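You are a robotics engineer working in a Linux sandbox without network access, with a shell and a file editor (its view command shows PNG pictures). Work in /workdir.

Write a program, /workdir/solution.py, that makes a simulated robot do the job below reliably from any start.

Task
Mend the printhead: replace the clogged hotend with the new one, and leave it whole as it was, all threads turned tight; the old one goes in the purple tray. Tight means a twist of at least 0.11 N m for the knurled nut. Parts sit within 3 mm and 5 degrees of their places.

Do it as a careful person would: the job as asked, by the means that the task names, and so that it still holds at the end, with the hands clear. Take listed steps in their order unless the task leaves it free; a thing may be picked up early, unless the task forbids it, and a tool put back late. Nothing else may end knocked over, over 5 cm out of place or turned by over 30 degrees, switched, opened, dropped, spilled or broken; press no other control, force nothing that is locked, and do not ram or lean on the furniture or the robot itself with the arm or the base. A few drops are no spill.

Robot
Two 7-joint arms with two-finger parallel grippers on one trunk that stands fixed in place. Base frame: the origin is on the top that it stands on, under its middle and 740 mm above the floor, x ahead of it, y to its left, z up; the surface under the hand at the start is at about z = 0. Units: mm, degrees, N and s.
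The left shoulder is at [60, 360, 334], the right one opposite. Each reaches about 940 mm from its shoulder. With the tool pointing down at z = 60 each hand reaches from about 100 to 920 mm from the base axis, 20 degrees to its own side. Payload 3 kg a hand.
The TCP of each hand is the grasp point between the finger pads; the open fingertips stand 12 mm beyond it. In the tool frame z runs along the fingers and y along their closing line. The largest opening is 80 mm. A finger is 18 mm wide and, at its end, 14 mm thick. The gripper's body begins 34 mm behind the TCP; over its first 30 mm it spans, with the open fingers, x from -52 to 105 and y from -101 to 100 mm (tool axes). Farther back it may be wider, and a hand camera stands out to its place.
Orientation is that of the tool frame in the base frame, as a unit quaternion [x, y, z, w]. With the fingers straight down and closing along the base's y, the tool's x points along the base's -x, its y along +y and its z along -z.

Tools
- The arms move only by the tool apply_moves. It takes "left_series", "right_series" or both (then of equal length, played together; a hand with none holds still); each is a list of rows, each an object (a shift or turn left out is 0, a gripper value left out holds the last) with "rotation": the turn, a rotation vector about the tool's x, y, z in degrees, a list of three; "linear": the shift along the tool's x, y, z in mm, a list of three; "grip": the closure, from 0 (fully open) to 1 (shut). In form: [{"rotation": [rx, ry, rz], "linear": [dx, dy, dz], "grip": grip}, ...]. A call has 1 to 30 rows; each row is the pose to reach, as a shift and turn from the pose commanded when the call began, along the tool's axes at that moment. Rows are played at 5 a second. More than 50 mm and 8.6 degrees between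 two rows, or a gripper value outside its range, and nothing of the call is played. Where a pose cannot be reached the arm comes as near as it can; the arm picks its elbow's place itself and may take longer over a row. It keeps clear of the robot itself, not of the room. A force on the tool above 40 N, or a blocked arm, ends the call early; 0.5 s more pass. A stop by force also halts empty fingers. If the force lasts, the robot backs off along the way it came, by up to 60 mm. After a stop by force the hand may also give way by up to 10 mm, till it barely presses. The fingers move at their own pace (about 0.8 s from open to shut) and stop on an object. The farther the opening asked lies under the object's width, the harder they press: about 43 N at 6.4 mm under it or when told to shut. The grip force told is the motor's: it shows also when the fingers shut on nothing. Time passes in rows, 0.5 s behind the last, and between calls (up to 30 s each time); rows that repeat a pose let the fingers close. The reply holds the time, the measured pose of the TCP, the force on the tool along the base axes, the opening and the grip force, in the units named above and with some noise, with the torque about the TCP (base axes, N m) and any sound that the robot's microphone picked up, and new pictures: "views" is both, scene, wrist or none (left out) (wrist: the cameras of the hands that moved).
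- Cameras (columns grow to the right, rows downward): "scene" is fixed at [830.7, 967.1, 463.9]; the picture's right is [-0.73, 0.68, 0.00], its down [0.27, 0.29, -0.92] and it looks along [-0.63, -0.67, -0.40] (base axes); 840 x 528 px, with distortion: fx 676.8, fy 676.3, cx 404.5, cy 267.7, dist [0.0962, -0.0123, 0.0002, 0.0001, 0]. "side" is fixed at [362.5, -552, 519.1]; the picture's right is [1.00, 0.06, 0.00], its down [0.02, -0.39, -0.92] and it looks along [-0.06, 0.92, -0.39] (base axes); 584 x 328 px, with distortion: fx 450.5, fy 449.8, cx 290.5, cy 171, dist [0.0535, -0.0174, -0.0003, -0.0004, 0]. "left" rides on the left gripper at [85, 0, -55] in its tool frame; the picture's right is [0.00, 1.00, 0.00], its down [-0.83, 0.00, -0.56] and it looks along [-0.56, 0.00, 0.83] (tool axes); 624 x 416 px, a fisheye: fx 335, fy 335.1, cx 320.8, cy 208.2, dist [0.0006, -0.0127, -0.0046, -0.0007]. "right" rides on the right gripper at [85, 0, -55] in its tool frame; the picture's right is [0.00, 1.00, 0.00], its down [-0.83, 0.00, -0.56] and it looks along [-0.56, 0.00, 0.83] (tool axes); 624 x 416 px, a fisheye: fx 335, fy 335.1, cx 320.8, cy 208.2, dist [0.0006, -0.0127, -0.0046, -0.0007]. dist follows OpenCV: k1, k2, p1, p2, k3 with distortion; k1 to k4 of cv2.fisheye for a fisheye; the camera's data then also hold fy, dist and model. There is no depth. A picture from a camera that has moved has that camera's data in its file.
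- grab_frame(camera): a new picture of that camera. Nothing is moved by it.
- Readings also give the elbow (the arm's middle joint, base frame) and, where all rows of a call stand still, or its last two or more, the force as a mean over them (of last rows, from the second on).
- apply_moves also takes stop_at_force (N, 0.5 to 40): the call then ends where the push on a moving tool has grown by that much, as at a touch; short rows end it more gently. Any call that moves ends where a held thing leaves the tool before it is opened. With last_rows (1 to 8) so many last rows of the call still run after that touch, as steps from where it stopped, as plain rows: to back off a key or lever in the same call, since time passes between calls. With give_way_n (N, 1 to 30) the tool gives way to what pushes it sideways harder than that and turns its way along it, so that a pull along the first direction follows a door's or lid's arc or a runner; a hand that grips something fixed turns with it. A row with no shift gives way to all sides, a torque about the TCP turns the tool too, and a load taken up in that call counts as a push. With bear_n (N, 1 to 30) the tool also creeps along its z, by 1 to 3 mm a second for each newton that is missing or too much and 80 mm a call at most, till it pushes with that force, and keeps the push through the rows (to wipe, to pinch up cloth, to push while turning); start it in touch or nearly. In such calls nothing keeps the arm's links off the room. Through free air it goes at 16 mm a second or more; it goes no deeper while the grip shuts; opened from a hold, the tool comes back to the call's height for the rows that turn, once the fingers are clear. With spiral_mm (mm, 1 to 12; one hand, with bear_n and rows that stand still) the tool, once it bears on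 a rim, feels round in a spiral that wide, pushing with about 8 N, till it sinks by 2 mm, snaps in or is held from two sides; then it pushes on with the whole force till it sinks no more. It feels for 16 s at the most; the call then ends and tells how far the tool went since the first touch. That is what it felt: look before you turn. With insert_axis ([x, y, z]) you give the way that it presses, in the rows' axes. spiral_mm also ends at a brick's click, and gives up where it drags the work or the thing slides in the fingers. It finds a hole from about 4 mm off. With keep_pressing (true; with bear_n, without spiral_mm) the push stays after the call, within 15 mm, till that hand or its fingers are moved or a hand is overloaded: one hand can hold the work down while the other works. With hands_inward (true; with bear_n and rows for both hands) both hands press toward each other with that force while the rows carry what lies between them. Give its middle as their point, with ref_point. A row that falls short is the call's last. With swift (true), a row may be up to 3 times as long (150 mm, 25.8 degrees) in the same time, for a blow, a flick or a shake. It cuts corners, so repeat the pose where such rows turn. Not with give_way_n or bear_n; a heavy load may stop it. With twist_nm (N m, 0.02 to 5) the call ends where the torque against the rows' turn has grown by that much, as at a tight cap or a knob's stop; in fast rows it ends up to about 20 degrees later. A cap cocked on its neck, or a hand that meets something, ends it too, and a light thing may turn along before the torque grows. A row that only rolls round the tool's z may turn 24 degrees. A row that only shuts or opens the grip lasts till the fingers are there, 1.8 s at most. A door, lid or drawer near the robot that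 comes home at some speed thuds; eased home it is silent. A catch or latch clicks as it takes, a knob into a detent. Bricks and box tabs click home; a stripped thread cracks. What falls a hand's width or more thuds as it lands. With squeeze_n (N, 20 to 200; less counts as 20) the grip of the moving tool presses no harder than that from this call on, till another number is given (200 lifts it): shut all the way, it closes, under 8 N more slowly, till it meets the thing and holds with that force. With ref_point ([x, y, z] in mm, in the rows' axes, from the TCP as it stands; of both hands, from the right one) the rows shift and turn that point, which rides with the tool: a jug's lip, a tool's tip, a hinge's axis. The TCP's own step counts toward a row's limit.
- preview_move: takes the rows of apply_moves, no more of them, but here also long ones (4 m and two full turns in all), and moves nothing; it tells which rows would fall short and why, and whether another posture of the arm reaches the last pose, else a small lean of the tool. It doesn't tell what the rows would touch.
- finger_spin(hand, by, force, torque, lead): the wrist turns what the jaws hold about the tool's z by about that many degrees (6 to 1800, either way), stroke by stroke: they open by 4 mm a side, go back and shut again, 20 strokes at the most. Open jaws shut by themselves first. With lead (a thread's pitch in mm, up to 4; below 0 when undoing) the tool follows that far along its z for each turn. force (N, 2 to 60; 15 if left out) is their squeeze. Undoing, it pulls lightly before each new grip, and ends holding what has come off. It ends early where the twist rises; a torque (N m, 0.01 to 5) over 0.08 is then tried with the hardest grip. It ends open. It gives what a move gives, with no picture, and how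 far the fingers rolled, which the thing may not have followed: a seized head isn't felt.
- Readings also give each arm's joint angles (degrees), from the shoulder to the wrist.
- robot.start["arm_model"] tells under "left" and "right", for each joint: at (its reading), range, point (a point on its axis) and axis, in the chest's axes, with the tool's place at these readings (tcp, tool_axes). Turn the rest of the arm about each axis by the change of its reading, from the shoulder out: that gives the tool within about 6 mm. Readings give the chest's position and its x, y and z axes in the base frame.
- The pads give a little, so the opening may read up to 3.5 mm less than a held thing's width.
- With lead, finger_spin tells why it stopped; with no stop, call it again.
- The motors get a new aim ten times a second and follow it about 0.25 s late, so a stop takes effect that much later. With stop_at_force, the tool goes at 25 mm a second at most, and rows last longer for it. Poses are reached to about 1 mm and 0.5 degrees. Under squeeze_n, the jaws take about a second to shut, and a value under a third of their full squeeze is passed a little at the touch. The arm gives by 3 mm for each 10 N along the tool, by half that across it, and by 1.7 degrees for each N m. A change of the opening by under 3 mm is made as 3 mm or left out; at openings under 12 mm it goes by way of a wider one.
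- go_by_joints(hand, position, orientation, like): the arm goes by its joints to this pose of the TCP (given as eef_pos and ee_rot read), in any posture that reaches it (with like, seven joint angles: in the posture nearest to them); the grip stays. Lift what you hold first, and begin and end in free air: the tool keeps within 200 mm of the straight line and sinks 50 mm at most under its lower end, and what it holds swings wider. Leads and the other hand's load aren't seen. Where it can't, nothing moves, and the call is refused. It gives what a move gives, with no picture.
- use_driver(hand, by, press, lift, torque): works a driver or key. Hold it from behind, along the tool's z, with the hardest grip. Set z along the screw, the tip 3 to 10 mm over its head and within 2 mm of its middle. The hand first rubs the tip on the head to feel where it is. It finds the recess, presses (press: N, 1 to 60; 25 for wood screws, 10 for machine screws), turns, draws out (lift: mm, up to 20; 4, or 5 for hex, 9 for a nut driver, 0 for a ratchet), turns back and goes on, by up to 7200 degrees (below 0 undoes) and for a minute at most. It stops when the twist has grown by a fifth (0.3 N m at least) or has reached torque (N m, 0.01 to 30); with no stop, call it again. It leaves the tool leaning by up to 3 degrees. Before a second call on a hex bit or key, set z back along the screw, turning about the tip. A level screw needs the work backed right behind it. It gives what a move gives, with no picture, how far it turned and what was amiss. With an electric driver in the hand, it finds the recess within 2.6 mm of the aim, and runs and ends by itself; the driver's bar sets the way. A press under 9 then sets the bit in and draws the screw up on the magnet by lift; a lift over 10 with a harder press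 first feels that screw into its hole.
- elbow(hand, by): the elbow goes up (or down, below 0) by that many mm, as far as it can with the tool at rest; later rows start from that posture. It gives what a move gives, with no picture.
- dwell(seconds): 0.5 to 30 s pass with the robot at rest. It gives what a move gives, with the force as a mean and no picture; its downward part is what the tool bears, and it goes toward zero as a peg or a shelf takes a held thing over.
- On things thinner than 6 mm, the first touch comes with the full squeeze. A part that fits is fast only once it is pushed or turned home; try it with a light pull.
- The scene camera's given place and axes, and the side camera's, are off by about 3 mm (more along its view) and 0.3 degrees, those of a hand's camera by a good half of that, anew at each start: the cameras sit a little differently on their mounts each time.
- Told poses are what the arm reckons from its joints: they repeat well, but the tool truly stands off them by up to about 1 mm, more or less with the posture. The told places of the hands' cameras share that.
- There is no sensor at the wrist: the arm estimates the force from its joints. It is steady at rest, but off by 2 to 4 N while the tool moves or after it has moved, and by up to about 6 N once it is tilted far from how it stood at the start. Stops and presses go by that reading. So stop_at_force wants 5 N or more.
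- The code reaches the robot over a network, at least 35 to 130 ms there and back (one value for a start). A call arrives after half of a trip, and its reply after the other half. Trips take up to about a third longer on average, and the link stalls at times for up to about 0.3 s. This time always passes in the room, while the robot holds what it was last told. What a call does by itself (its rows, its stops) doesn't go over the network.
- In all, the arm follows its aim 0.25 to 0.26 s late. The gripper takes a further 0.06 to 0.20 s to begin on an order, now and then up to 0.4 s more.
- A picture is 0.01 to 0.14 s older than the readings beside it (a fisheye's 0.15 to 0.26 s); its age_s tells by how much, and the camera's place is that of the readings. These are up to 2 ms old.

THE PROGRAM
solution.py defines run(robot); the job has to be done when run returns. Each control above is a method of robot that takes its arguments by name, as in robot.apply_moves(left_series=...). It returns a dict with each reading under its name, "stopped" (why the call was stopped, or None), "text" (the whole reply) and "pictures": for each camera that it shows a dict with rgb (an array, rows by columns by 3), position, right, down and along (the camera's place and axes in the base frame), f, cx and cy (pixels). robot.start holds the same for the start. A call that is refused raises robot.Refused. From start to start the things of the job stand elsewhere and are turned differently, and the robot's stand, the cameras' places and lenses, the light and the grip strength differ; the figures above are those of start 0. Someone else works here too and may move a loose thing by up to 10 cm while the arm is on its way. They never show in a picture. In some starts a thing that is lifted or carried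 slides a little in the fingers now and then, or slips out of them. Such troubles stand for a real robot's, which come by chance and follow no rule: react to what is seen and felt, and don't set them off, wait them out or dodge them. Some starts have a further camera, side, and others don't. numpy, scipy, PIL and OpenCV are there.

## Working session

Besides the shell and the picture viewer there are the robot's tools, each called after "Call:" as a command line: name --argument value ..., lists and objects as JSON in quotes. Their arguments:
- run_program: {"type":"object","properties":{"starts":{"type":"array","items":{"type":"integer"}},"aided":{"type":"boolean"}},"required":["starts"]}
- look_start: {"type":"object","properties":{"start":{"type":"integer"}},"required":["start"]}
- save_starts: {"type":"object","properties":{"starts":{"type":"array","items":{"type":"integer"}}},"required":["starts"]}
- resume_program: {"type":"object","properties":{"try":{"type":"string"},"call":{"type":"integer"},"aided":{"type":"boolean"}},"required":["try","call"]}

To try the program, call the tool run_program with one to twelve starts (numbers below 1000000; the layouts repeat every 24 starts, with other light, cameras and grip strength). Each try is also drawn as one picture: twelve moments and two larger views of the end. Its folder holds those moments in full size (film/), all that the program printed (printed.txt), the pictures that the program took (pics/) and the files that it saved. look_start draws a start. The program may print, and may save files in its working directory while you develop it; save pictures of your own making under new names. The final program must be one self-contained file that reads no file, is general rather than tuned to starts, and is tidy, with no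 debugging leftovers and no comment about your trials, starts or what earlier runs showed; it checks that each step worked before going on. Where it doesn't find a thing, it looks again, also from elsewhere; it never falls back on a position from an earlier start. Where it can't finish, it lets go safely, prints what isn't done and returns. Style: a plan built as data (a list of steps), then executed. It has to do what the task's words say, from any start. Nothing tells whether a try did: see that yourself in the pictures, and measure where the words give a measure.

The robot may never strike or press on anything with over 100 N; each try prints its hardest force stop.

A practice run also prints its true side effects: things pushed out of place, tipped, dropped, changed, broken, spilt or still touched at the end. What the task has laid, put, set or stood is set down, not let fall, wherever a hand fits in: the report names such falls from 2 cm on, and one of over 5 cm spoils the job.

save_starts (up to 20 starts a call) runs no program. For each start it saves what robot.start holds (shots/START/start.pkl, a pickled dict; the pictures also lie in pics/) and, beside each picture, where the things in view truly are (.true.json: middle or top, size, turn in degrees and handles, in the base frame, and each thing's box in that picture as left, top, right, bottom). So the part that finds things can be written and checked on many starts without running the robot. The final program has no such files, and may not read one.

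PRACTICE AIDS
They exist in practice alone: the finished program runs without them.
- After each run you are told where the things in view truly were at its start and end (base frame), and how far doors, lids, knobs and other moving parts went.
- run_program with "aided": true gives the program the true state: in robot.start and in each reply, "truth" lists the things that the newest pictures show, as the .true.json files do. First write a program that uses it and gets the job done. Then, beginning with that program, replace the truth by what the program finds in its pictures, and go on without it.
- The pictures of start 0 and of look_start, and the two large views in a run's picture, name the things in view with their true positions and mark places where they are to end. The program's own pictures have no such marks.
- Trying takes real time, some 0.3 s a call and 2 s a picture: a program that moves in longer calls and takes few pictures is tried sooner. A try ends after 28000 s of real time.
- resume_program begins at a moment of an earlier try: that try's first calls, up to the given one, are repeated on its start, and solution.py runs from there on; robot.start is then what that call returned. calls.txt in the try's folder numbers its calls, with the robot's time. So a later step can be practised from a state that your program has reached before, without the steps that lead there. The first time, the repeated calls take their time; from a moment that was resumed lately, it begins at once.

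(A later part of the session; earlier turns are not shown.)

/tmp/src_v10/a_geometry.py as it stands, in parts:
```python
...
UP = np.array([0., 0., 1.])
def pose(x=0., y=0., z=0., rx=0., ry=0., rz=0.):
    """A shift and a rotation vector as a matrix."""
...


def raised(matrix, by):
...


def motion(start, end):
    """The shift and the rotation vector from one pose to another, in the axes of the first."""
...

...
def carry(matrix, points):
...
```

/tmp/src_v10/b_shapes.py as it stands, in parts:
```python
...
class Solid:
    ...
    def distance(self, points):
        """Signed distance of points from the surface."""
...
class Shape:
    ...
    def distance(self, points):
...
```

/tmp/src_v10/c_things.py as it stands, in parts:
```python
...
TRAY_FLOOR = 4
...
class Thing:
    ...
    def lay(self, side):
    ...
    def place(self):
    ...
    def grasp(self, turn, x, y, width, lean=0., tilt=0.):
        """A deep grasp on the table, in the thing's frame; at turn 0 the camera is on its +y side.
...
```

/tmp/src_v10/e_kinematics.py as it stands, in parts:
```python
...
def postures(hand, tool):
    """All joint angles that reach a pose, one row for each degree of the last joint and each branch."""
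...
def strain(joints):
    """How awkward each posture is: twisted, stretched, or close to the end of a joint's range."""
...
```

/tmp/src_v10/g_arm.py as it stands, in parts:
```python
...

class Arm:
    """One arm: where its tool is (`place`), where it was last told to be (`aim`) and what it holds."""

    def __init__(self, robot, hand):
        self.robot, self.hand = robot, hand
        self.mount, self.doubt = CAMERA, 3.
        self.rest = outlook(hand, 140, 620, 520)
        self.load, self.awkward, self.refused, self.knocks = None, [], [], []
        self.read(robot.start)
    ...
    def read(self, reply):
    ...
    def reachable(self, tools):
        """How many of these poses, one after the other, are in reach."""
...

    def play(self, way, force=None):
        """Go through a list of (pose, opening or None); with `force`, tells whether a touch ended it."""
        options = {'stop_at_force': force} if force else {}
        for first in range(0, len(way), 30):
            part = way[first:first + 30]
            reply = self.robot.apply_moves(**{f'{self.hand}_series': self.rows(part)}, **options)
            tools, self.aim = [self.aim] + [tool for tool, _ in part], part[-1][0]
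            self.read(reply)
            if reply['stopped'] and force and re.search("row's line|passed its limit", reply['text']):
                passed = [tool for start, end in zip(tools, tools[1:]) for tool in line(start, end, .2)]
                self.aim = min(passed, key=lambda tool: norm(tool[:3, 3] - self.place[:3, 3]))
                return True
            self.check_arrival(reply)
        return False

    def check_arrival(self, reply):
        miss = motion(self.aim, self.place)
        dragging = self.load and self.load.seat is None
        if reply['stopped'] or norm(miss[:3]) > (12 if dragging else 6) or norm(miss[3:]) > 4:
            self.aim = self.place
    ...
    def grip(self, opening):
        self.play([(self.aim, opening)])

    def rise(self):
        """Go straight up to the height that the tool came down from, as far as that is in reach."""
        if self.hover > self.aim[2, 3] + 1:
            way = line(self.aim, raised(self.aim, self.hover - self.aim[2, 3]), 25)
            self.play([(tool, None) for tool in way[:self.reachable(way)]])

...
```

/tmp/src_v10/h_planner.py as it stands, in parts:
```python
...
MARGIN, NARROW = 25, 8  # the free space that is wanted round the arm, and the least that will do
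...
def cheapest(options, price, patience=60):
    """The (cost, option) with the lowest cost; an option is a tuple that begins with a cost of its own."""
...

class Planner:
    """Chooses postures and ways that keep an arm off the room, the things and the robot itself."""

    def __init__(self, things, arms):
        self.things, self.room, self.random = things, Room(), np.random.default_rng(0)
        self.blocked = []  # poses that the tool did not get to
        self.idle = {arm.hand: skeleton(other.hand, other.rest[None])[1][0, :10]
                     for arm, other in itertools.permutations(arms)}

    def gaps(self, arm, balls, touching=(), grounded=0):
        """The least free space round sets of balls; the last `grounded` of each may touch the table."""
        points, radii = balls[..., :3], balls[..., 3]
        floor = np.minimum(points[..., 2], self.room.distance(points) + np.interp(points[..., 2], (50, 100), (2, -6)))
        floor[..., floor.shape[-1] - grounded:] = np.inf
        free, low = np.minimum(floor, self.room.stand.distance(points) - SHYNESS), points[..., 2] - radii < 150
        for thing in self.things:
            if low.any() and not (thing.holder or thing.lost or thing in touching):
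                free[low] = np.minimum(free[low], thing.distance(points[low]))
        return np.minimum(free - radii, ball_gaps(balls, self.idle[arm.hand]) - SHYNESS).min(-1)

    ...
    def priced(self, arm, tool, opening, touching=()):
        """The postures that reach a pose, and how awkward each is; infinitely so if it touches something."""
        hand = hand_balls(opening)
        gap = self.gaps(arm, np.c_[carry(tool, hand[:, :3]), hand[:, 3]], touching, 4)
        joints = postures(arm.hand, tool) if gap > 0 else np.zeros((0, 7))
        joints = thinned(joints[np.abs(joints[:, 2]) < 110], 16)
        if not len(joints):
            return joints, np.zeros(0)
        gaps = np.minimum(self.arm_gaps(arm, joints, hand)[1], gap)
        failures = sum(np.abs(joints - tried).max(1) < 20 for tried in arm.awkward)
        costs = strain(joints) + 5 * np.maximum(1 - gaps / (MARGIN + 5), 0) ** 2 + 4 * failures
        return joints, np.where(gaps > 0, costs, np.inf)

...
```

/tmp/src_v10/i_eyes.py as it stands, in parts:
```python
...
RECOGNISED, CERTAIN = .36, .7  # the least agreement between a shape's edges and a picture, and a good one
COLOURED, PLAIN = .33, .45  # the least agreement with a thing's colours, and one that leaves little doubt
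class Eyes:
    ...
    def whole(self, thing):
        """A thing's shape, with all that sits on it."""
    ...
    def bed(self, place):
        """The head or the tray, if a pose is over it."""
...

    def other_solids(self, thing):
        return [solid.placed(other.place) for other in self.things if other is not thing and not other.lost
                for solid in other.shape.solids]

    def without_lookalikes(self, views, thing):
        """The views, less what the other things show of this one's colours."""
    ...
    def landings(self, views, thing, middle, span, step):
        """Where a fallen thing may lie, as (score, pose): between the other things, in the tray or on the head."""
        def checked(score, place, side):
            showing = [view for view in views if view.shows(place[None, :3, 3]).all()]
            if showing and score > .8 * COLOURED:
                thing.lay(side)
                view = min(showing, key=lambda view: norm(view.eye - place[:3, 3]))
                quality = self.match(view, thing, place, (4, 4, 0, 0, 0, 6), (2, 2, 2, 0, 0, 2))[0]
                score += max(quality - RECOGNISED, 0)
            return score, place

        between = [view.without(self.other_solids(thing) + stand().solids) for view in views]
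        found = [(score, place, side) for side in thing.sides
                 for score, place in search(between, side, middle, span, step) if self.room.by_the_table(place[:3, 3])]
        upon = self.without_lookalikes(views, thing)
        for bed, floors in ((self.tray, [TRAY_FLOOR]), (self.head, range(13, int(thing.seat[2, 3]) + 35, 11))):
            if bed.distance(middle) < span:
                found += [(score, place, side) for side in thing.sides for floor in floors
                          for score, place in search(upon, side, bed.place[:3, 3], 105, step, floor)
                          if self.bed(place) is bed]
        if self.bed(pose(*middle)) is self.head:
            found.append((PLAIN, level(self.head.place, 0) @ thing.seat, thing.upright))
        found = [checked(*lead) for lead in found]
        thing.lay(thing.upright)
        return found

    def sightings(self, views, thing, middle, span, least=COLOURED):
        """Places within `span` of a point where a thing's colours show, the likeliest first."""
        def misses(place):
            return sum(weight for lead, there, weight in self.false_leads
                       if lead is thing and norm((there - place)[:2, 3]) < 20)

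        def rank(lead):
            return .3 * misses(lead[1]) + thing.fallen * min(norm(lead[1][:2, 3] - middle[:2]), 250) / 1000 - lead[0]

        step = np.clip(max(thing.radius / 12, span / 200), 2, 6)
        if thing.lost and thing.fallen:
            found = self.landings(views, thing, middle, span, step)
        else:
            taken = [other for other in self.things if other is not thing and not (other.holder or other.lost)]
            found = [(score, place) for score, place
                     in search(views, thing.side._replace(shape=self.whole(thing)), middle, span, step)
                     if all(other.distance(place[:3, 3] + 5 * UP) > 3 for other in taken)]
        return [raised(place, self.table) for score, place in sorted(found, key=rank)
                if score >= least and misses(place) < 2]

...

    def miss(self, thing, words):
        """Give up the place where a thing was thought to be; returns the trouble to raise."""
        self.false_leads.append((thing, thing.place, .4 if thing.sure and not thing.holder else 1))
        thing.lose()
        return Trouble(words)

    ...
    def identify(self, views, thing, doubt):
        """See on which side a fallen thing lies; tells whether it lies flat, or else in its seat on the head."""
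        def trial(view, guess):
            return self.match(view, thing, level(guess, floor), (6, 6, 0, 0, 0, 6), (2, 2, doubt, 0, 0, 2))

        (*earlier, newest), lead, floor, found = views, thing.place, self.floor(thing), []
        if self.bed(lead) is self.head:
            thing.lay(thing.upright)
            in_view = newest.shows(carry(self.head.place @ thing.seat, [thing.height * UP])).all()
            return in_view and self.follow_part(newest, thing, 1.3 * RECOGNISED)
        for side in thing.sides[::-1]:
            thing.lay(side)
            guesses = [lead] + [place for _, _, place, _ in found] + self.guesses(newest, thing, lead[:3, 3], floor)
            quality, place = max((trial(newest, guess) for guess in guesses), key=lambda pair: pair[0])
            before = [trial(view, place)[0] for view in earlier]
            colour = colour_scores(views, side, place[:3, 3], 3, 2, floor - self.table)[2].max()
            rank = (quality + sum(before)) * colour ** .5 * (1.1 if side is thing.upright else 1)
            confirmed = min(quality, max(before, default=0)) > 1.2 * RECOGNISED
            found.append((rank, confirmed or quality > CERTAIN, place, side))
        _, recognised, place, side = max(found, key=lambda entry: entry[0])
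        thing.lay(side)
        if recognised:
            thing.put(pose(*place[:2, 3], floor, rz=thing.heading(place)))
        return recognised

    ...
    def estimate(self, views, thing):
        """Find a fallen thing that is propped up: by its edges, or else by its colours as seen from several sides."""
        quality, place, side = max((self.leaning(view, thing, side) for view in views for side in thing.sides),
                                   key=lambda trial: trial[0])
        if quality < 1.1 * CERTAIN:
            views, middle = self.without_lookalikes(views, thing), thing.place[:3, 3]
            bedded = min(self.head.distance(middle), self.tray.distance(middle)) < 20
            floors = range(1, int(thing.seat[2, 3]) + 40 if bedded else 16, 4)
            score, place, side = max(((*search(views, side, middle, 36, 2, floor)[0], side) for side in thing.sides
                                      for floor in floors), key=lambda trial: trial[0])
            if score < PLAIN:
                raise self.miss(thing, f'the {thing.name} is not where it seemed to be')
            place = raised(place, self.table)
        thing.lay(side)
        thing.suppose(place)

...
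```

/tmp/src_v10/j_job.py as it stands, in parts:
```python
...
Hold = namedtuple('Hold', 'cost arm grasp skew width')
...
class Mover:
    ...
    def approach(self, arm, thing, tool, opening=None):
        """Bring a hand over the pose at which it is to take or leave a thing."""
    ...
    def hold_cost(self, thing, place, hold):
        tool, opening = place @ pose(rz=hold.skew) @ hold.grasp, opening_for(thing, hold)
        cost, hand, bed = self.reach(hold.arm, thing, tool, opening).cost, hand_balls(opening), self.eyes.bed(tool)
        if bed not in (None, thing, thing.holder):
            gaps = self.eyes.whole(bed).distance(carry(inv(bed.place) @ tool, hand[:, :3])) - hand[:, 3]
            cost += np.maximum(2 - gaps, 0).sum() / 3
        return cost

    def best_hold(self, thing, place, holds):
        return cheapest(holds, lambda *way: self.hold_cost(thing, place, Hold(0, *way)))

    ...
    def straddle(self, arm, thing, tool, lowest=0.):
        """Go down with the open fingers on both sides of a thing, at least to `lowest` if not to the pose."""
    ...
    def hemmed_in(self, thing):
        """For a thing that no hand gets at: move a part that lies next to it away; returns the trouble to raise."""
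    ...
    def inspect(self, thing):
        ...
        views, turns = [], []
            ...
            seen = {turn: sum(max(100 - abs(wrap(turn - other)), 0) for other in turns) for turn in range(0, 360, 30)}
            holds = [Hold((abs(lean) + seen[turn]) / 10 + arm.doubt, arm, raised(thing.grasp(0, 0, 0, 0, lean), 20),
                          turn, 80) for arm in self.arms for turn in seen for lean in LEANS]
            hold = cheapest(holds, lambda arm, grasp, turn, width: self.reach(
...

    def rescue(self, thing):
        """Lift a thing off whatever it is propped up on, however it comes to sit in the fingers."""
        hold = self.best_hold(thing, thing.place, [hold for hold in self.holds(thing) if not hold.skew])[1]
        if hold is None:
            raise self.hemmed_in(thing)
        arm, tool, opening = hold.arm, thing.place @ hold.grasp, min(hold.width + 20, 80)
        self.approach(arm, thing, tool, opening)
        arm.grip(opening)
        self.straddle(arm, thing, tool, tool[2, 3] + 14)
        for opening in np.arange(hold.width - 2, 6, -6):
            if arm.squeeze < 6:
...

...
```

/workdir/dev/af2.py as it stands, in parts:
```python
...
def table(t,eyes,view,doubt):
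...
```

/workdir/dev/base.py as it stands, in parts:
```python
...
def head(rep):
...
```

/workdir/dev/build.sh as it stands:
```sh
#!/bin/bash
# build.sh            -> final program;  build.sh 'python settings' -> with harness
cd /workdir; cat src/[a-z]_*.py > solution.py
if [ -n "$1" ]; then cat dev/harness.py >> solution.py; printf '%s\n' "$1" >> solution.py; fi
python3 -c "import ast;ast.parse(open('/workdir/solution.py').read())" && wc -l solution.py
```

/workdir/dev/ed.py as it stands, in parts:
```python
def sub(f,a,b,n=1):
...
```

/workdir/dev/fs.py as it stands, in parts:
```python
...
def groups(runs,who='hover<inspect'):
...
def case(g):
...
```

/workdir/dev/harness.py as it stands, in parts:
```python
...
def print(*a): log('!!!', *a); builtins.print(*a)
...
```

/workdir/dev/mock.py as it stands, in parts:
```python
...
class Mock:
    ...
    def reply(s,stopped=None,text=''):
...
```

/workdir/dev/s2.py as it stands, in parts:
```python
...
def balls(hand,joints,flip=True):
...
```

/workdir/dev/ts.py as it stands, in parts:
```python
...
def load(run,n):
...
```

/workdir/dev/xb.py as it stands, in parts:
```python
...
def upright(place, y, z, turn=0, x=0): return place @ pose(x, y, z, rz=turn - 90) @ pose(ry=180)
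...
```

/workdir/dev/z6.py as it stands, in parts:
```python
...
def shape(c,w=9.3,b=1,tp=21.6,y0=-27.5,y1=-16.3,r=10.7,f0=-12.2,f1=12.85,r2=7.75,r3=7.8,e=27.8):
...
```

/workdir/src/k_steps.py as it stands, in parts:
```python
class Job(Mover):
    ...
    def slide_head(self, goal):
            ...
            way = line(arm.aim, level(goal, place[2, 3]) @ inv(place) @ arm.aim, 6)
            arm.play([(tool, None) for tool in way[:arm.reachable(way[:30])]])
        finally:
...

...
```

```bash
cd /workdir; L=runs/028_start358/log.txt; n=$(grep -n "==== step 10" $L | cut -d: -f1); tail -n +$n $L | grep -E "====|!!!|close_on|let_go|DROP|drop|identified|sightings" | cut -c1-190 | head -60; ls runs/028_start358 | grep -v "shot_\|state_"
```

```text
==== step 10 put the clogged hotend in the purple tray after call 687 clock 1026.5 real 4500
        sightings carriage [([719.0, -285.0, 0.0], 150), ([689.0, -333.0, 0.0], -30), ([737.0, -321.0, 0.0], 110)]
695 1048.8  0+ 5s r grip<close_on<unseat [ 714.1 -295.5   55.3] n1 e[-0.   0.6  0.4] F [-2  0  0] w 20.7 19.9 [  5  41   1 101  -1  38 -56]
>>> DROPPED old hotend from [ 671. -220.  156.] way [-80.  91.   0.] head at [ 714. -296.]
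!!! Trying to put the clogged hotend in the purple tray: the old hotend slipped out of the fingers
        sightings old hotend [([628.0, -331.0, 13.0], 90), ([631.0, -325.0, 13.0], 140), ([595.0, -221.0, 0.0], 30), ([595.0, -218.0, 0.0], 30)]
        identified False old hotend side [0] yaw 90 
        identified False old hotend side [0] yaw 90 
        identified False old hotend side [0] yaw 90 
!!! Trying to put the clogged hotend in the purple tray: the fingers do not get round the old hotend
        identified False old hotend side [0] yaw 140 
        identified False old hotend side [0] yaw 140 
        identified False old hotend side [0] yaw 140 
777 1164.8  0+ 3s r grip<close_on<rescue [ 635.5 -335.7   28.9] n1 e[-0.   0.   0.3] F [-1  0  1] w 5.1 0.1 [   0   35    2  120   -3   26 -146]
778 1165.7  0+ 2s r grip<close_on<rescue [ 635.5 -335.7   28.9] n1 e[-0.   0.   0.3] F [-1  0  1] w 19.0 0.0 [   0   35    2  120   -3   26 -146]
!!! Trying to put the clogged hotend in the purple tray: the fingers have not got the old hotend
        sightings old hotend [([595.0, -221.0, 0.0], 30), ([595.0, -218.0, 0.0], 30), ([683.0, -337.0, 35.0], -110), ([674.0, -254.0, 13.0], -20)]
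        identified False old hotend side [0] yaw 30 
        identified True old hotend side [0] yaw 31 
        sightings old hotend [([600.0, -224.0, 0.0], -150)]
808 1212.8  0+ 4s r grip<close_on<pick [ 596.6 -220.6   15.7] n1 e[0.2 0.  0.5] F [0 0 1] w 20.7 23.5 [ 14  34   1 124   0  22  74]
!!! Trying to put the clogged hotend in the purple tray: the old hotend slipped out of the fingers
        sightings old hotend [([624.0, -157.0, 0.0], 50), ([627.0, -157.0, 0.0], 50), ([680.0, -254.0, 13.0], 0), ([680.0, -257.0, 13.0], -10)]
        identified False old hotend side [0] yaw 50 
        identified True old hotend side [0] yaw 49 
        sightings old hotend [([629.0, -162.0, 0.0], -130)]
867 1312.6  0+ 4s r grip<close_on<pick [ 626.5 -158.5   16.8] n1 e[-0.3  0.7 -0.6] F [-1  0  3] w 21.1 20.6 [ 37  41 -16 113  22  29  47]
        sightings tray [([548.0, -92.0, 0.0], 110), ([530.0, -56.0, 0.0], 40), ([566.0, -128.0, 0.0], 120)]
877 1323.7  0+ 3s r grip<let_go<discard [537.4 -87.8  19.8] n1 e[0.1 0.3 0.3] F [ 0 -1  0] w 30.9 0.1 [ 30  33   0 125   0  22  30]
==== step 11 put in the new hotend after call 880 clock 1325.2 real 5291
        sightings new hotend [([504.0, -223.0, 0.0], -120)]
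890 1338.5  0+ 3s r grip<close_on<pick [ 502.6 -218.3   22. ] n1 e[-0.2 -0.3 -0.3] F [-1  0  1] w 20.7 19.3 [ 22  25  -3 142   5  13 -95]
>>> DROPPED new hotend from [ 602. -242.  160.] way [ 94. -42.  -0.] head at [ 714. -296.]
!!! Trying to put in the new hotend: the new hotend slipped out of the fingers
        sightings new hotend [([715.0, -296.0, 34.0], 148)]
        identified False new hotend side [0] yaw 148 
        identified False new hotend side [0] yaw 148 
        identified False new hotend side [0] yaw 148 
!!! Trying to put in the new hotend: the new hotend is not where it seemed to be
        sightings new hotend [([542.0, -84.0, 4.0], 90), ([715.0, -296.0, 34.0], 148)]
        identified False new hotend side [0] yaw 90 
        identified True new hotend side [0] yaw 90 
        sightings new hotend []
962 1437.7  0+ 3s l grip<close_on<pick [562.3 -88.3  20.5] n1 e[-0.3 -0.1 -0.3] F [ 0  2 -1] w 21.4 42.3 [42 48  0 96  0 37 42]
963 1438.7  0+ 3s l grip<let_go<feel_block [562.3 -88.4  20.5] n1 e[-0.3 -0.2 -0.3] F [ 1  2 -1] w 31.3 0.2 [42 48  0 96  0 37 42]
        sightings new hotend []
973 1450.0  0+ 4s l grip<close_on<pick [538.7 -86.8  20.2] n1 e[0.  0.3 0. ] F [-1  1 -1] w 20.7 19.9 [ 48  46  -6 100   7  35  40]
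>>> DROPPED new hotend from [ 496. -133.  156.] way [-87. -71.  -0.] head at [ 714. -296.]
!!! Trying to put in the new hotend: the new hotend slipped out of the fingers
        sightings new hotend [([400.0, -366.0, 0.0], -50), ([397.0, -366.0, 0.0], -40)]
        identified False new hotend side [0] yaw -50 
        identified True new hotend side [0] yaw -45 
        sightings new hotend []
1022 1549.0  0+ 3s l grip<close_on<pick [ 403.1 -360.5   16.4] n1 e[-0.1  0.2 -0.2] F [ 1  1 -2] w 20.7 24.0 [ 60  74   5  47   6  56 -76]
1030 1565.8  0+ 3s l grip<let_go<set_down [ 378.6 -215.5   16.1] n1 e[-0.3  0.1 -0.2] F [1 2 1] w 30.9 0.1 [ 56  44   5 106   4  21 -34]
        sightings new hotend [([378.0, -225.0, 0.0], 0)]
1041 1581.2  0+ 3s l grip<close_on<pick [ 378.2 -246.6   16.3] n1 e[-0.5  0.3 -0.1] F [1 1 0] w 21.4 42.0 [ 63  50  -1  92   1  38 -28]
1042 1582.2  0+ 3s l grip<let_go<feel_block [ 378.2 -246.6   16.3] n1 e[-0.5  0.3 -0.1] F [2 1 0] w 31.3 0.0 [ 63  50  -1  92   1  38 -28]
        sightings new hotend []
1057 1607.7  0+ 5s r grip<close_on<pick [ 383.5 -226.2   16.6] n1 e[ 0.4 -0.5 -0.5] F [-2 -1  2] w 62.2 24.8 [ 30  37 -14 124  22  76  -1]
calls.txt
film
film.png
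log.txt
pics
printed.txt
room.pkl
solution.py
```

```bash
cd /workdir/dev; python3 - <<'EOF'
from ed import *
# arm: slack
sub('g_arm.py','''    def play(self, way, force=None):''','''    def play(self, way, force=None, slack=6):''')
sub('g_arm.py','''            self.check_arrival(reply)
        return False

    def check_arrival(self, reply):
        miss = motion(self.aim, self.place)
        dragging = self.load and self.load.seat is None
        if reply['stopped'] or norm(miss[:3]) > (12 if dragging else 6) or norm(miss[3:]) > 4:''','''            self.check_arrival(reply, slack)
        return False

    def check_arrival(self, reply, slack=6):
        miss = motion(self.aim, self.place)
        if reply['stopped'] or norm(miss[:3]) > slack or norm(miss[3:]) > 4:''')
sub('g_arm.py','''        self.play([(self.aim, opening)])''','''        self.play([(self.aim, opening)], slack=YIELD)''')
sub('g_arm.py','''way[:self.reachable(way)]])''','''way[:self.reachable(way)]], slack=YIELD)''')
sub('g_arm.py','''class Arm:''','''YIELD = 12  # how far a tool may be pushed off its aim by what it grips


class Arm:''')
sub('j_job.py','''way[:arm.reachable(way[:30])]])''','''way[:arm.reachable(way[:30])]], slack=YIELD)''') if 'arm.reachable(way[:30])' in open('../src/j_job.py').read() else sub('k_steps.py','''way[:arm.reachable(way[:30])]])''','''way[:arm.reachable(way[:30])]], slack=YIELD)''')
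# twins
sub('i_eyes.py','''    def other_solids(self, thing):''','''    def twin_at(self, thing, place):
        """Whether a pose is that of the other hotend, or of the other nut."""
        return any(other is not thing and not other.lost and other.name.split()[-1] == thing.name.split()[-1]
                   and norm((other.place - place)[:3, 3]) < 14 for other in self.things)

    def other_solids(self, thing):''')
sub('i_eyes.py','''                if score >= least and misses(place) < 2]''','''                if score >= least and misses(place) < 2 and not self.twin_at(thing, place)]''')
sub('i_eyes.py','''            found.append((rank, confirmed or quality > CERTAIN, place, side))''','''            found.append((rank, (confirmed or quality > CERTAIN) and not self.twin_at(thing, place), place, side))''')
sub('i_eyes.py','''        if quality < 1.1 * CERTAIN:
            views, middle''','''        if quality < 1.1 * CERTAIN or self.twin_at(thing, place):
            views, middle''')
sub('i_eyes.py','''            if score < PLAIN:
                raise self.miss(thing, f'the {thing.name} is not where it seemed''','''            if score < PLAIN or self.twin_at(thing, place):
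                raise self.miss(thing, f'the {thing.name} is not where it seemed''')
# inspect from higher up
sub('j_job.py','''            holds = [Hold((abs(lean) + seen[turn]) / 10 + arm.doubt, arm, raised(thing.grasp(0, 0, 0, 0, lean), 20),
                          turn, 80) for arm in self.arms for turn in seen for lean in LEANS]''','''            grasps = [(abs(lean) + z - 20, raised(thing.grasp(0, 0, 0, 0, lean), z))
                      for lean in LEANS for z in (20, 60, 100)]
            holds = [Hold((cost + seen[turn]) / 10 + arm.doubt, arm, grasp, turn, 80)
                     for arm in self.arms for turn in seen for cost, grasp in grasps]''')
# rescue
sub('j_job.py','''        hold = self.best_hold(thing, thing.place, [hold for hold in self.holds(thing) if not hold.skew])[1]
        if hold is None:
            raise self.hemmed_in(thing)
        arm, tool, opening = hold.arm, thing.place @ hold.grasp, min(hold.width + 20, 80)
        self.approach(arm, thing, tool, opening)
        arm.grip(opening)
        self.straddle(arm, thing, tool, tool[2, 3] + 14)
''','''        if not thing.upright.period:
            thing.lay(thing.upright)
        holds = [hold for hold in self.holds(thing) if not (hold.skew and thing.period)]
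        hold = self.best_hold(thing, thing.place, holds)[1]
        if hold is None:
            raise self.hemmed_in(thing)
        arm, tool = hold.arm, thing.place @ pose(rz=hold.skew) @ hold.grasp
        opening = min(hold.width + (20 if thing.period else 14), 80)
        self.approach(arm, thing, tool, opening)
        arm.grip(opening)
        try:
            self.straddle(arm, thing, tool, tool[2, 3] + 14)
        except Trouble as trouble:
            raise self.eyes.miss(thing, str(trouble), .6)
''')
sub('i_eyes.py','''    def miss(self, thing, words):''','''    def miss(self, thing, words, weight=1.):''')
sub('i_eyes.py''','''.4 if thing.sure and not thing.holder else 1))''','''.4 if thing.sure and not thing.holder else weight))''')
# crowding
sub('j_job.py','''            gaps = self.eyes.whole(bed).distance(carry(inv(bed.place) @ tool, hand[:, :3])) - hand[:, 3]
            cost += np.maximum(2 - gaps, 0).sum() / 3
        return cost

    def best_hold(self, thing, place, holds):
        return cheapest(holds, lambda *way: self.hold_cost(thing, place, Hold(0, *way)))''','''            descent = carry(inv(bed.place) @ tool, hand[:, :3]) + np.arange(0, 100, 10)[:, None, None] * UP
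            cost += np.maximum(hand[:, 3] + 1 - self.eyes.whole(bed).distance(descent).min(0), 0).sum()
        return cost

    def best_hold(self, thing, place, holds):
        patience = 60 if self.eyes.bed(place) in (None, thing, thing.holder) else 400
        return cheapest(holds, lambda *way: self.hold_cost(thing, place, Hold(0, *way)), patience)''')
# floor does not hide other closeness
sub('h_planner.py','''        floor = np.minimum(points[..., 2], self.room.distance(points) + np.interp(points[..., 2], (50, 100), (2, -6)))
''','''        heights = points[..., 2] + 2 * (points[..., 2] - radii) * (grounded > 0)
        floor = np.minimum(heights, self.room.distance(points) + np.interp(points[..., 2], (50, 100), (2, -6)))
''')
sub('h_planner.py','''"""The least free space round sets of balls; the last `grounded` of each may touch the table."""''','''"""The least free space round sets of balls. The last `grounded` may touch the table, the rest come close."""''')
EOF
cat af6.py; grep -n "def distance" -A12 ../src/b_shapes.py ../src/f_room.py | head -60; sed -n 1,12p ts.py; awk 'length>120' ../src/*.py
```

```text
"""leads for the lost thing on the saved search views of the drop runs"""
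from fs import *
print(colour_marks(make_things()['carriage'].shape,True).keys())
for g in groups(sys.argv[2] if len(sys.argv)>2 else '027*','views_of')[int(sys.argv[1])::2]:
    t,eyes,views,doubts,tr=case(g)
    if not t.lost: continue
    if eyes.head.lost: continue
    t0=time.time(); ps=eyes.sightings(views,t,t.place[:3,3],260,PLAIN)
    print(g[0][0][-3:],g[0][1],t.name,tr and 't%d z%.0f'%(tr['tilt'],tr['centre'][2]),[round(norm(p[:2,3]-tr['centre'][:2])) if tr else p[:3,3].round().tolist() for p in ps[:3]],len(ps),'%.0fs'%(time.time()-t0),flush=True)
../src/b_shapes.py:25:    def distance(self, points):
../src/b_shapes.py-26-        """Signed distance of points from the surface."""
../src/b_shapes.py-27-        x, y, z = np.moveaxis((points - self.frame[:3, 3]) @ self.frame[:3, :3], -1, 0)
../src/b_shapes.py-28-        side = beyond(np.abs(x) - self.core[0], np.abs(y) - self.core[1]) - self.corner
../src/b_shapes.py-29-        return beyond(side, np.maximum(self.bottom - z, z - self.top))
../src/b_shapes.py-30-
../src/b_shapes.py-31-    def slabs(self):
../src/b_shapes.py-32-        """Pairs of parallel planes, just under the surface: normal, low and high offset."""
../src/b_shapes.py-33-        outward = circle(np.arange(0, 180, 22.5))
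../src/b_shapes.py-34-        reach = np.abs(outward) @ self.core + .98 * self.corner - .2
../src/b_shapes.py-35-        normals = np.r_[np.c_[outward, 0 * reach], [UP]] @ self.frame[:3, :3].T
../src/b_shapes.py-36-        shift = normals @ self.frame[:3, 3]
../src/b_shapes.py-37-        return np.c_[normals, np.r_[-reach, self.bottom + .2] + shift, np.r_[reach, self.top - .2] + shift]
--
../src/b_shapes.py:94:    def distance(self, points):
../src/b_shapes.py-95-        return np.min([solid.distance(points) for solid in self.solids if solid.top - solid.bottom > .5], 0)
../src/b_shapes.py-96-
../src/b_shapes.py-97-    def hides(self, points, eye):
../src/b_shapes.py-98-        normals = self.slabs[..., :3]
../src/b_shapes.py-99-        start, slope = normals @ points.T, normals @ (eye - points).T + 1e-9
../src/b_shapes.py-100-        low, high = (self.slabs[..., 3:4] - start) / slope, (self.slabs[..., 4:] - start) / slope
../src/b_shapes.py-101-        enter, leave = np.minimum(low, high).max(1), np.maximum(low, high).min(1)
../src/b_shapes.py-102-        return (np.maximum(enter, 0) < np.minimum(leave, 1)).any(0)
../src/b_shapes.py-103-
../src/b_shapes.py-104-    def edges(self, eye):
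../src/b_shapes.py-105-        """The edge points that are seen from `eye`, each with its direction."""
../src/b_shapes.py-106-        edges = np.vstack([self.fixed_edges] + [s.side_edges(eye) for s in self.solids if 's' in s.edges])
--
../src/f_room.py:114:    def distance(self, points):
../src/f_room.py-115-        index = np.moveaxis((points - self.LOW) / self.CELL - .5, -1, 0)
../src/f_room.py-116-        return ndimage.map_coordinates(self.field, index, order=1, mode='nearest')
../src/f_room.py-117-
../src/f_room.py-118-    def look_up(self, chart, points):
../src/f_room.py-119-        index = np.moveaxis((points[..., :2] - self.LOW[:2]) / self.FINE, -1, 0)
../src/f_room.py-120-        return ndimage.map_coordinates(chart, index, order=1)
../src/f_room.py-121-
../src/f_room.py-122-    def bare_radius(self, points):
../src/f_room.py-123-        return self.look_up(self.bare, points)
../src/f_room.py-124-
../src/f_room.py-125-    def from_edge(self, points):
../src/f_room.py-126-        return self.look_up(self.inland, points)
"""test set: saved shots with truth and the program's state"""
from lib import *
import re
TRUE = {'carriage': ('head carriage', 24), 'new hotend': ('new hotend', -3.5), 'old hotend': ('clogged hotend', -3.5), 'clamp': ('neck clamp', 0), 'duct': ('cooling duct', -9),
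        'shroud': ('fan shroud', 0), 'fan': ('head fan', 0), 'grille': ('fan grille', 0), 'rear nut': ('knurled nut', 0), 'front nut': ('knurled nut', 0), 'tray': ('purple tray', 0)}
class FakeArm:
    def __init__(s,hand,place): s.hand,s.place=hand,place
def index(runs='0[12]*'):
    out=[]
    for d in sorted(glob.glob('/workdir/runs/%s_start*'%runs)):
        if not os.path.exists(d+'/log.txt'): continue
        step=''
```

```bash
cd /workdir/dev; python3 - <<'EOF'
from ed import *
sub('h_planner.py','''        heights = points[..., 2] + 2 * (points[..., 2] - radii) * (grounded > 0)
        floor = np.minimum(heights, self.room.distance(points) + np.interp(points[..., 2], (50, 100), (2, -6)))
''','''        floor = self.room.distance(points) + np.interp(points[..., 2], (50, 100), (2, -6))
        floor = floor if grounded else np.minimum(floor, points[..., 2])
''')
sub('h_planner.py','''"""The least free space round sets of balls. The last `grounded` may touch the table, the rest come close."""''','''"""The least free space round sets of balls; if the last `grounded` are fingers, the table is left out."""''')
sub('h_planner.py','''        gap = self.gaps(arm, np.c_[carry(tool, hand[:, :3]), hand[:, 3]], touching, 4)
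        joints = postures(arm.hand, tool) if gap > 0 else np.zeros((0, 7))
''','''        balls = np.c_[carry(tool, hand[:, :3]), hand[:, 3]]
        gap, height = self.gaps(arm, balls, touching, 4), (balls[:-4, 2] - balls[:-4, 3]).min()
        joints = postures(arm.hand, tool) if min(gap, height) > 0 else np.zeros((0, 7))
''')
sub('h_planner.py','''        costs = strain(joints) + 5 * np.maximum(1 - gaps / (MARGIN + 5), 0) ** 2 + 4 * failures
''','''        costs = strain(joints) + tightness(gaps) + tightness(height) + 4 * failures
''')
sub('h_planner.py','''class Planner:''','''def tightness(gap):
    return 5 * np.maximum(1 - gap / (MARGIN + 5), 0) ** 2


class Planner:''')
EOF
python3 ag2.py; cat all.sh; (./all.sh "0 6 16 9" "3 17 12 1" > /dev/null 2>&1 &) ; cat > ag3.py <<'EOF'
from fs import *
for g in groups('02[78]*','views_of'):
    t,eyes,views,doubts,tr=case(g)
    if not t.lost or eyes.head.lost or 'hotend' not in t.name: continue
    f=eyes.landings(views,t,t.place[:3,3],260,max(t.radius/12,2))
    f=sorted(f,key=lambda l:-l[0])
    print(g[0][0][-3:],g[0][1],t.name,tr and (np.round(tr['centre']).tolist(),tr['tilt']),[(round(float(s),2),p[:3,3].round().astype(int).tolist()) for s,p in f[:5]],flush=True)
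EOF
timeout 400 python3 ag3.py
```

```text
[402.3   73.65  -0.15] -35.187481664909384 [1] False -0.14953521263238784
[ 5.15  1.02 -0.    0.    0.    1.01] [404.15  73.61  -2.3 ] [407.1   71.52  -0.15]
55 left [inf, inf, inf, inf]
   gap -34.50575232980478 131
55 right [inf, inf, inf, inf]
   gap -34.50575232980478 122
-25 left [np.float64(7.1), inf, np.float64(7.4), np.float64(6.6)]
   gap -1.199902234869107 125
-25 right [np.float64(7.8), inf, np.float64(8.2), np.float64(7.4)]
   gap -1.199902234869107 132
#!/bin/bash
# usage: all.sh "layouts A" "layouts B" [opts]
cd /workdir/dev; A=$1; B=$2; shift 2
export OMP_NUM_THREADS=1 OPENBLAS_NUM_THREADS=1
python3 -u mock.py $A "$@" > /tmp/a.txt 2>&1 &
python3 -u mock.py $B "$@" > /tmp/b.txt 2>&1; wait; cat /tmp/a.txt /tmp/b.txt
313 52 old hotend ([575.0, -237.0, 53.0], 153) [(0.71, [577, -233, 35]), (0.7, [577, -233, 46]), (0.69, [577, -229, 46]), (0.67, [571, -236, 35]), (0.66, [581, -233, 57])]
313 58 old hotend ([577.0, -236.0, 51.0], 85) [(0.65, [584, -233, 35]), (0.65, [577, -236, 35]), (0.61, [584, -239, 46]), (0.61, [581, -236, 46]), (0.6, [587, -233, 57])]
313 69 new hotend ([490.0, -120.0, 11.0], 0) [(0.75, [494, -119, 0]), (0.68, [494, -122, 0]), (0.52, [331, 45, 4]), (0.36, [636, -257, 13]), (0.34, [626, -260, 24])]
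313 75 new hotend ([495.0, -127.0, 11.0], 0) [(0.86, [498, -129, 0]), (0.75, [498, -126, 0]), (0.45, [588, -231, 34]), (0.33, [639, -257, 13]), (0.32, [431, -343, 0])]
320 116 old hotend None [(0.71, [642, -319, 35]), (0.7, [642, -322, 35]), (0.7, [642, -322, 46]), (0.68, [559, -337, 13]), (0.67, [645, -325, 24])]
320 127 new hotend None [(0.52, [483, -19, 4]), (0.45, [655, -336, 34]), (0.45, [483, -19, 4]), (0.35, [439, -504, 0]), (0.32, [706, -359, 13])]
320 133 new hotend None [(0.45, [655, -336, 34]), (0.35, [439, -504, 0]), (0.33, [483, -16, 4]), (0.33, [706, -359, 13]), (0.31, [602, -414, 13])]
320 139 new hotend None [(0.64, [480, -19, 4]), (0.45, [655, -336, 34]), (0.35, [439, -504, 0]), (0.33, [480, -19, 4]), (0.32, [706, -359, 13])]
320 148 new hotend None [(0.45, [655, -336, 34]), (0.35, [439, -504, 0]), (0.33, [483, -16, 4]), (0.32, [706, -359, 13]), (0.31, [483, -16, 4])]
320 160 new hotend None [(0.59, [480, -19, 4]), (0.54, [480, -19, 4]), (0.45, [655, -336, 34]), (0.35, [439, -504, 0]), (0.33, [706, -359, 13])]
320 172 new hotend None [(0.45, [655, -336, 34]), (0.35, [439, -504, 0]), (0.33, [483, -16, 4]), (0.33, [706, -359, 13]), (0.32, [602, -414, 13])]
320 181 new hotend None [(0.48, [483, -19, 4]), (0.45, [655, -336, 34]), (0.41, [483, -19, 4]), (0.35, [439, -504, 0]), (0.33, [706, -359, 13])]
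322 64 old hotend ([710.0, -220.0, 11.0], 0) [(0.83, [707, -215, 0]), (0.7, [707, -215, 0]), (0.64, [658, -386, 13]), (0.62, [703, -267, 13]), (0.62, [639, -285, 13])]
322 72 new hotend ([596.0, -239.0, 11.0], 0) [(0.83, [593, -235, 0]), (0.64, [590, -235, 0]), (0.49, [627, -279, 13]), (0.46, [633, -285, 24]), (0.46, [624, -273, 13])]
322 78 new hotend ([661.0, -210.0, 11.0], 92) [(0.72, [660, -207, 0]), (0.68, [657, -207, 0]), (0.45, [683, -314, 34]), (0.42, [703, -260, 35]), (0.41, [703, -260, 24])]
342 53 old hotend ([94.0, 201.0, 15.0], 180) [(0.79, [91, 202, 4]), (0.76, [91, 202, 4]), (0.72, [297, 195, 13]), (0.72, [297, 195, 13]), (0.68, [297, 195, 24])]
342 65 new hotend ([353.0, 370.0, 11.0], 95) [(0.74, [352, 374, 0]), (0.66, [352, 371, 0]), (0.44, [334, 311, 57]), (0.41, [334, 311, 57]), (0.41, [377, 250, 46])]
342 82 new hotend ([229.0, 149.0, 15.0], 90) [(0.45, [223, 146, 0]), (0.44, [70, 183, 4]), (0.42, [226, 146, 0]), (0.42, [70, 183, 4]), (0.32, [285, 344, 13])]
349 71 old hotend ([443.0, 30.0, 11.0], 81) [(0.79, [443, 32, 0]), (0.75, [444, -13, 13]), (0.75, [444, -13, 13]), (0.72, [422, -130, 24]), (0.71, [416, -114, 35])]
349 80 new hotend ([418.0, -2.0, 11.0], 180) [(0.65, [421, 1, 0]), (0.63, [421, 4, 0]), (0.51, [203, 35, 4]), (0.49, [200, 35, 4]), (0.48, [382, -35, 13])]
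349 87 new hotend ([361.0, 54.0, 11.0], 97) [(0.9, [362, 51, 0]), (0.88, [365, 54, 0]), (0.51, [203, 35, 4]), (0.48, [200, 35, 4]), (0.45, [426, -70, 34])]
354 102 old hotend ([248.0, 323.0, 11.0], 97) [(0.69, [249, 322, 0]), (0.57, [370, 349, 13]), (0.56, [284, 356, 13]), (0.56, [370, 349, 13]), (0.55, [376, 242, 13])]
354 105 old hotend ([248.0, 323.0, 11.0], 97) [(0.64, [249, 322, 0]), (0.56, [370, 352, 13]), (0.56, [284, 356, 13]), (0.56, [249, 319, 0]), (0.55, [376, 242, 13])]
354 127 new hotend ([400.0, 534.0, 11.0], 86) [(0.73, [402, 534, 0]), (0.7, [405, 534, 0]), (0.35, [370, 242, 57]), (0.35, [364, 255, 68]), (0.33, [376, 245, 57])]
354 137 new hotend ([481.0, 342.0, 11.0], 90) [(0.91, [482, 340, 0]), (0.75, [488, 346, 0]), (0.33, [370, 365, 24]), (0.33, [370, 368, 13]), (0.32, [385, 245, 13])]
358 99 old hotend None [(0.84, [628, -331, 13]), (0.82, [631, -325, 13]), (0.65, [595, -221, 0]), (0.64, [674, -334, 46]), (0.64, [674, -254, 13])]
358 108 old hotend None [(0.82, [628, -331, 13]), (0.81, [631, -325, 13]), (0.78, [628, -328, 24]), (0.72, [683, -337, 35]), (0.67, [595, -221, 0])]
358 114 old hotend None [(0.89, [674, -349, 24]), (0.75, [624, -157, 0]), (0.68, [634, -325, 13]), (0.67, [634, -325, 13]), (0.66, [720, -361, 24])]
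358 129 new hotend None [(0.45, [715, -296, 34]), (0.42, [542, -84, 4]), (0.39, [542, -84, 4]), (0.33, [631, -346, 13]), (0.31, [631, -346, 13])]
358 135 new hotend None [(0.46, [542, -84, 4]), (0.45, [715, -296, 34]), (0.35, [542, -84, 4]), (0.33, [631, -346, 13]), (0.31, [631, -346, 13])]
358 142 new hotend None [(0.81, [400, -366, 0]), (0.76, [397, -366, 0]), (0.33, [372, -131, 0]), (0.32, [369, -131, 0]), (0.3, [293, -382, 0])]
```

```bash
cd /workdir/dev; cat /tmp/a.txt /tmp/b.txt | cut -c1-200; pgrep -f mock.py; python3 - <<'EOF'
from ed import *
sub('i_eyes.py','''                if score >= least and misses(place) < 2 and not self.twin_at(thing, place)]''','''                if score - .1 * misses(place) >= least and misses(place) < 2 and not self.twin_at(thing, place)]''')
sub('i_eyes.py','''        upon = self.without_lookalikes(views, thing)
        for bed, floors in ((self.tray, [TRAY_FLOOR]), (self.head, range(13, int(thing.seat[2, 3]) + 35, 11))):
            if bed.distance(middle) < span:
                found += [(score, place, side) for side in thing.sides for floor in floors''','''        upon, black = self.without_lookalikes(views, thing), thing.upright.shape.solids[0].colour == 'black'
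        for bed, floors in ((self.tray, [TRAY_FLOOR]), (self.head, range(13, int(thing.seat[2, 3]) + 35, 11))):
            trust = .7 if black and bed is self.head else 1  # the head's dark base looks much the same
            if bed.distance(middle) < span:
                found += [(trust * score, place, side) for side in thing.sides for floor in floors''')
EOF
timeout 400 python3 ag3.py | grep "old hotend"
```

```text
0 OK  ['left'] sim 812 calls 429 swings 84 pics 61 strokes 42 cpu 193 max 60 leaflet 29 carried s [34.6  1.8  0.8] top 390 slid [79. -5.]
3 OK  ['left'] sim 829 calls 440 swings 95 pics 61 strokes 42 cpu 189 max 50 leaflet 11 carried s [31.4  5.   0. ] top 344 slid [ 61. 102.]
17 OK  ['right'] sim 709 calls 374 swings 60 pics 55 strokes 42 cpu 90 max 15 leaflet 46 carried s [21.8  0.   0. ] top 172 slid 
4301
4302
313 52 old hotend ([575.0, -237.0, 53.0], 153) [(0.49, [577, -233, 35]), (0.49, [577, -233, 46]), (0.49, [416, -307, 0]), (0.48, [428, -320, 0]), (0.48, [577, -229, 46])]
313 58 old hotend ([577.0, -236.0, 51.0], 85) [(0.5, [415, -306, 0]), (0.49, [439, -334, 0]), (0.49, [442, -340, 0]), (0.46, [369, -254, 0]), (0.46, [409, -306, 0])]
320 116 old hotend None [(0.5, [642, -319, 35]), (0.49, [642, -322, 35]), (0.49, [642, -322, 46]), (0.48, [559, -337, 13]), (0.47, [645, -325, 24])]
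322 64 old hotend ([710.0, -220.0, 11.0], 0) [(0.83, [707, -215, 0]), (0.7, [707, -215, 0]), (0.45, [658, -386, 13]), (0.44, [703, -267, 13]), (0.44, [639, -285, 13])]
342 53 old hotend ([94.0, 201.0, 15.0], 180) [(0.79, [91, 202, 4]), (0.76, [91, 202, 4]), (0.51, [297, 195, 13]), (0.5, [297, 195, 13]), (0.47, [297, 195, 24])]
349 71 old hotend ([443.0, 30.0, 11.0], 81) [(0.79, [443, 32, 0]), (0.66, [437, 29, 0]), (0.52, [444, -13, 13]), (0.52, [444, -13, 13]), (0.51, [422, -130, 24])]
354 102 old hotend ([248.0, 323.0, 11.0], 97) [(0.69, [249, 322, 0]), (0.53, [249, 316, 0]), (0.41, [399, 166, 0]), (0.4, [472, 215, 0]), (0.4, [370, 349, 13])]
354 105 old hotend ([248.0, 323.0, 11.0], 97) [(0.64, [249, 322, 0]), (0.56, [249, 319, 0]), (0.41, [399, 169, 0]), (0.4, [472, 215, 0]), (0.39, [370, 352, 13])]
358 99 old hotend None [(0.65, [595, -221, 0]), (0.61, [595, -218, 0]), (0.59, [628, -331, 13]), (0.57, [631, -325, 13]), (0.5, [674, -334, 46])]
358 108 old hotend None [(0.67, [595, -221, 0]), (0.65, [595, -218, 0]), (0.58, [628, -331, 13]), (0.57, [683, -337, 35]), (0.57, [631, -325, 13])]
358 114 old hotend None [(0.75, [624, -157, 0]), (0.73, [674, -349, 24]), (0.62, [627, -157, 0]), (0.48, [634, -325, 13]), (0.47, [634, -325, 13])]
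```

```bash
cd /workdir/dev; for i in $(seq 100); do pgrep -f mock.py >/dev/null || break; sleep 5; done; cat /tmp/a.txt /tmp/b.txt | cut -c1-200
```

```text
0 OK  ['left'] sim 812 calls 429 swings 84 pics 61 strokes 42 cpu 193 max 60 leaflet 29 carried s [34.6  1.8  0.8] top 390 slid [79. -5.]
6 OK  ['right'] sim 825 calls 457 swings 111 pics 56 strokes 71 cpu 119 max 22 leaflet 17 carried s [42.2  1.   0. ] top 206 slid 
16 OK  ['right'] sim 709 calls 376 swings 62 pics 55 strokes 42 cpu 104 max 24 leaflet 31 carried s [21.5  0.   0. ] top 172 slid 
9 OK  ['right'] sim 671 calls 353 swings 52 pics 53 strokes 42 cpu 84 max 15 leaflet 35 carried s [13.8  0.   0. ] top 161 slid 
3 OK  ['left'] sim 829 calls 440 swings 95 pics 61 strokes 42 cpu 189 max 50 leaflet 11 carried s [31.4  5.   0. ] top 344 slid [ 61. 102.]
17 OK  ['right'] sim 709 calls 374 swings 60 pics 55 strokes 42 cpu 90 max 15 leaflet 46 carried s [21.8  0.   0. ] top 172 slid 
12 OK  ['left'] sim 798 calls 432 swings 87 pics 61 strokes 42 cpu 169 max 39 leaflet 37 carried s [26.6  2.7  1. ] top 356 slid [100.  56.]
1 OK  ['right'] sim 672 calls 351 swings 50 pics 53 strokes 42 cpu 73 max 10 leaflet 37 carried s [14.9  0.   0. ] top 163 slid 
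```

```bash
cd /workdir/dev; timeout 420 ./all.sh "1 4" "5 8" slip=0.25 tip=1 | cut -c1-170 | grep -v "slipped out" | head -50; cp -r /workdir/src /tmp/src_v11; ./build.sh 'STOP = 99'; tail -3 ../solution.py
```

```text
1 OK  ['right'] sim 795 calls 416 swings 90 pics 66 strokes 42 cpu 71 max 23 leaflet 37 carried s [23.9  0.   0.1] top 163 slid 
4 OK  ['right'] sim 783 calls 420 swings 67 pics 67 strokes 42 cpu 66 max 30 leaflet 63 carried s [29.4  0.   0. ] top 162 slid 
5 OK  ['right'] sim 835 calls 461 swings 94 pics 72 strokes 42 cpu 90 max 43 leaflet 33 carried s [26.6  4.   0. ] top 385 slid 
8 OK  ['right'] sim 1004 calls 568 swings 142 pics 91 strokes 42 cpu 110 max 51 leaflet 24 carried s [31.2  0.   0. ] top 174 slid 
2309 solution.py
    print('finished, real %.0f s, clock %.0f' % (time.time() - t0, SPY.last['clock']))
RESUME, STOP, EXTRA = None, 99, None
STOP = 99
```

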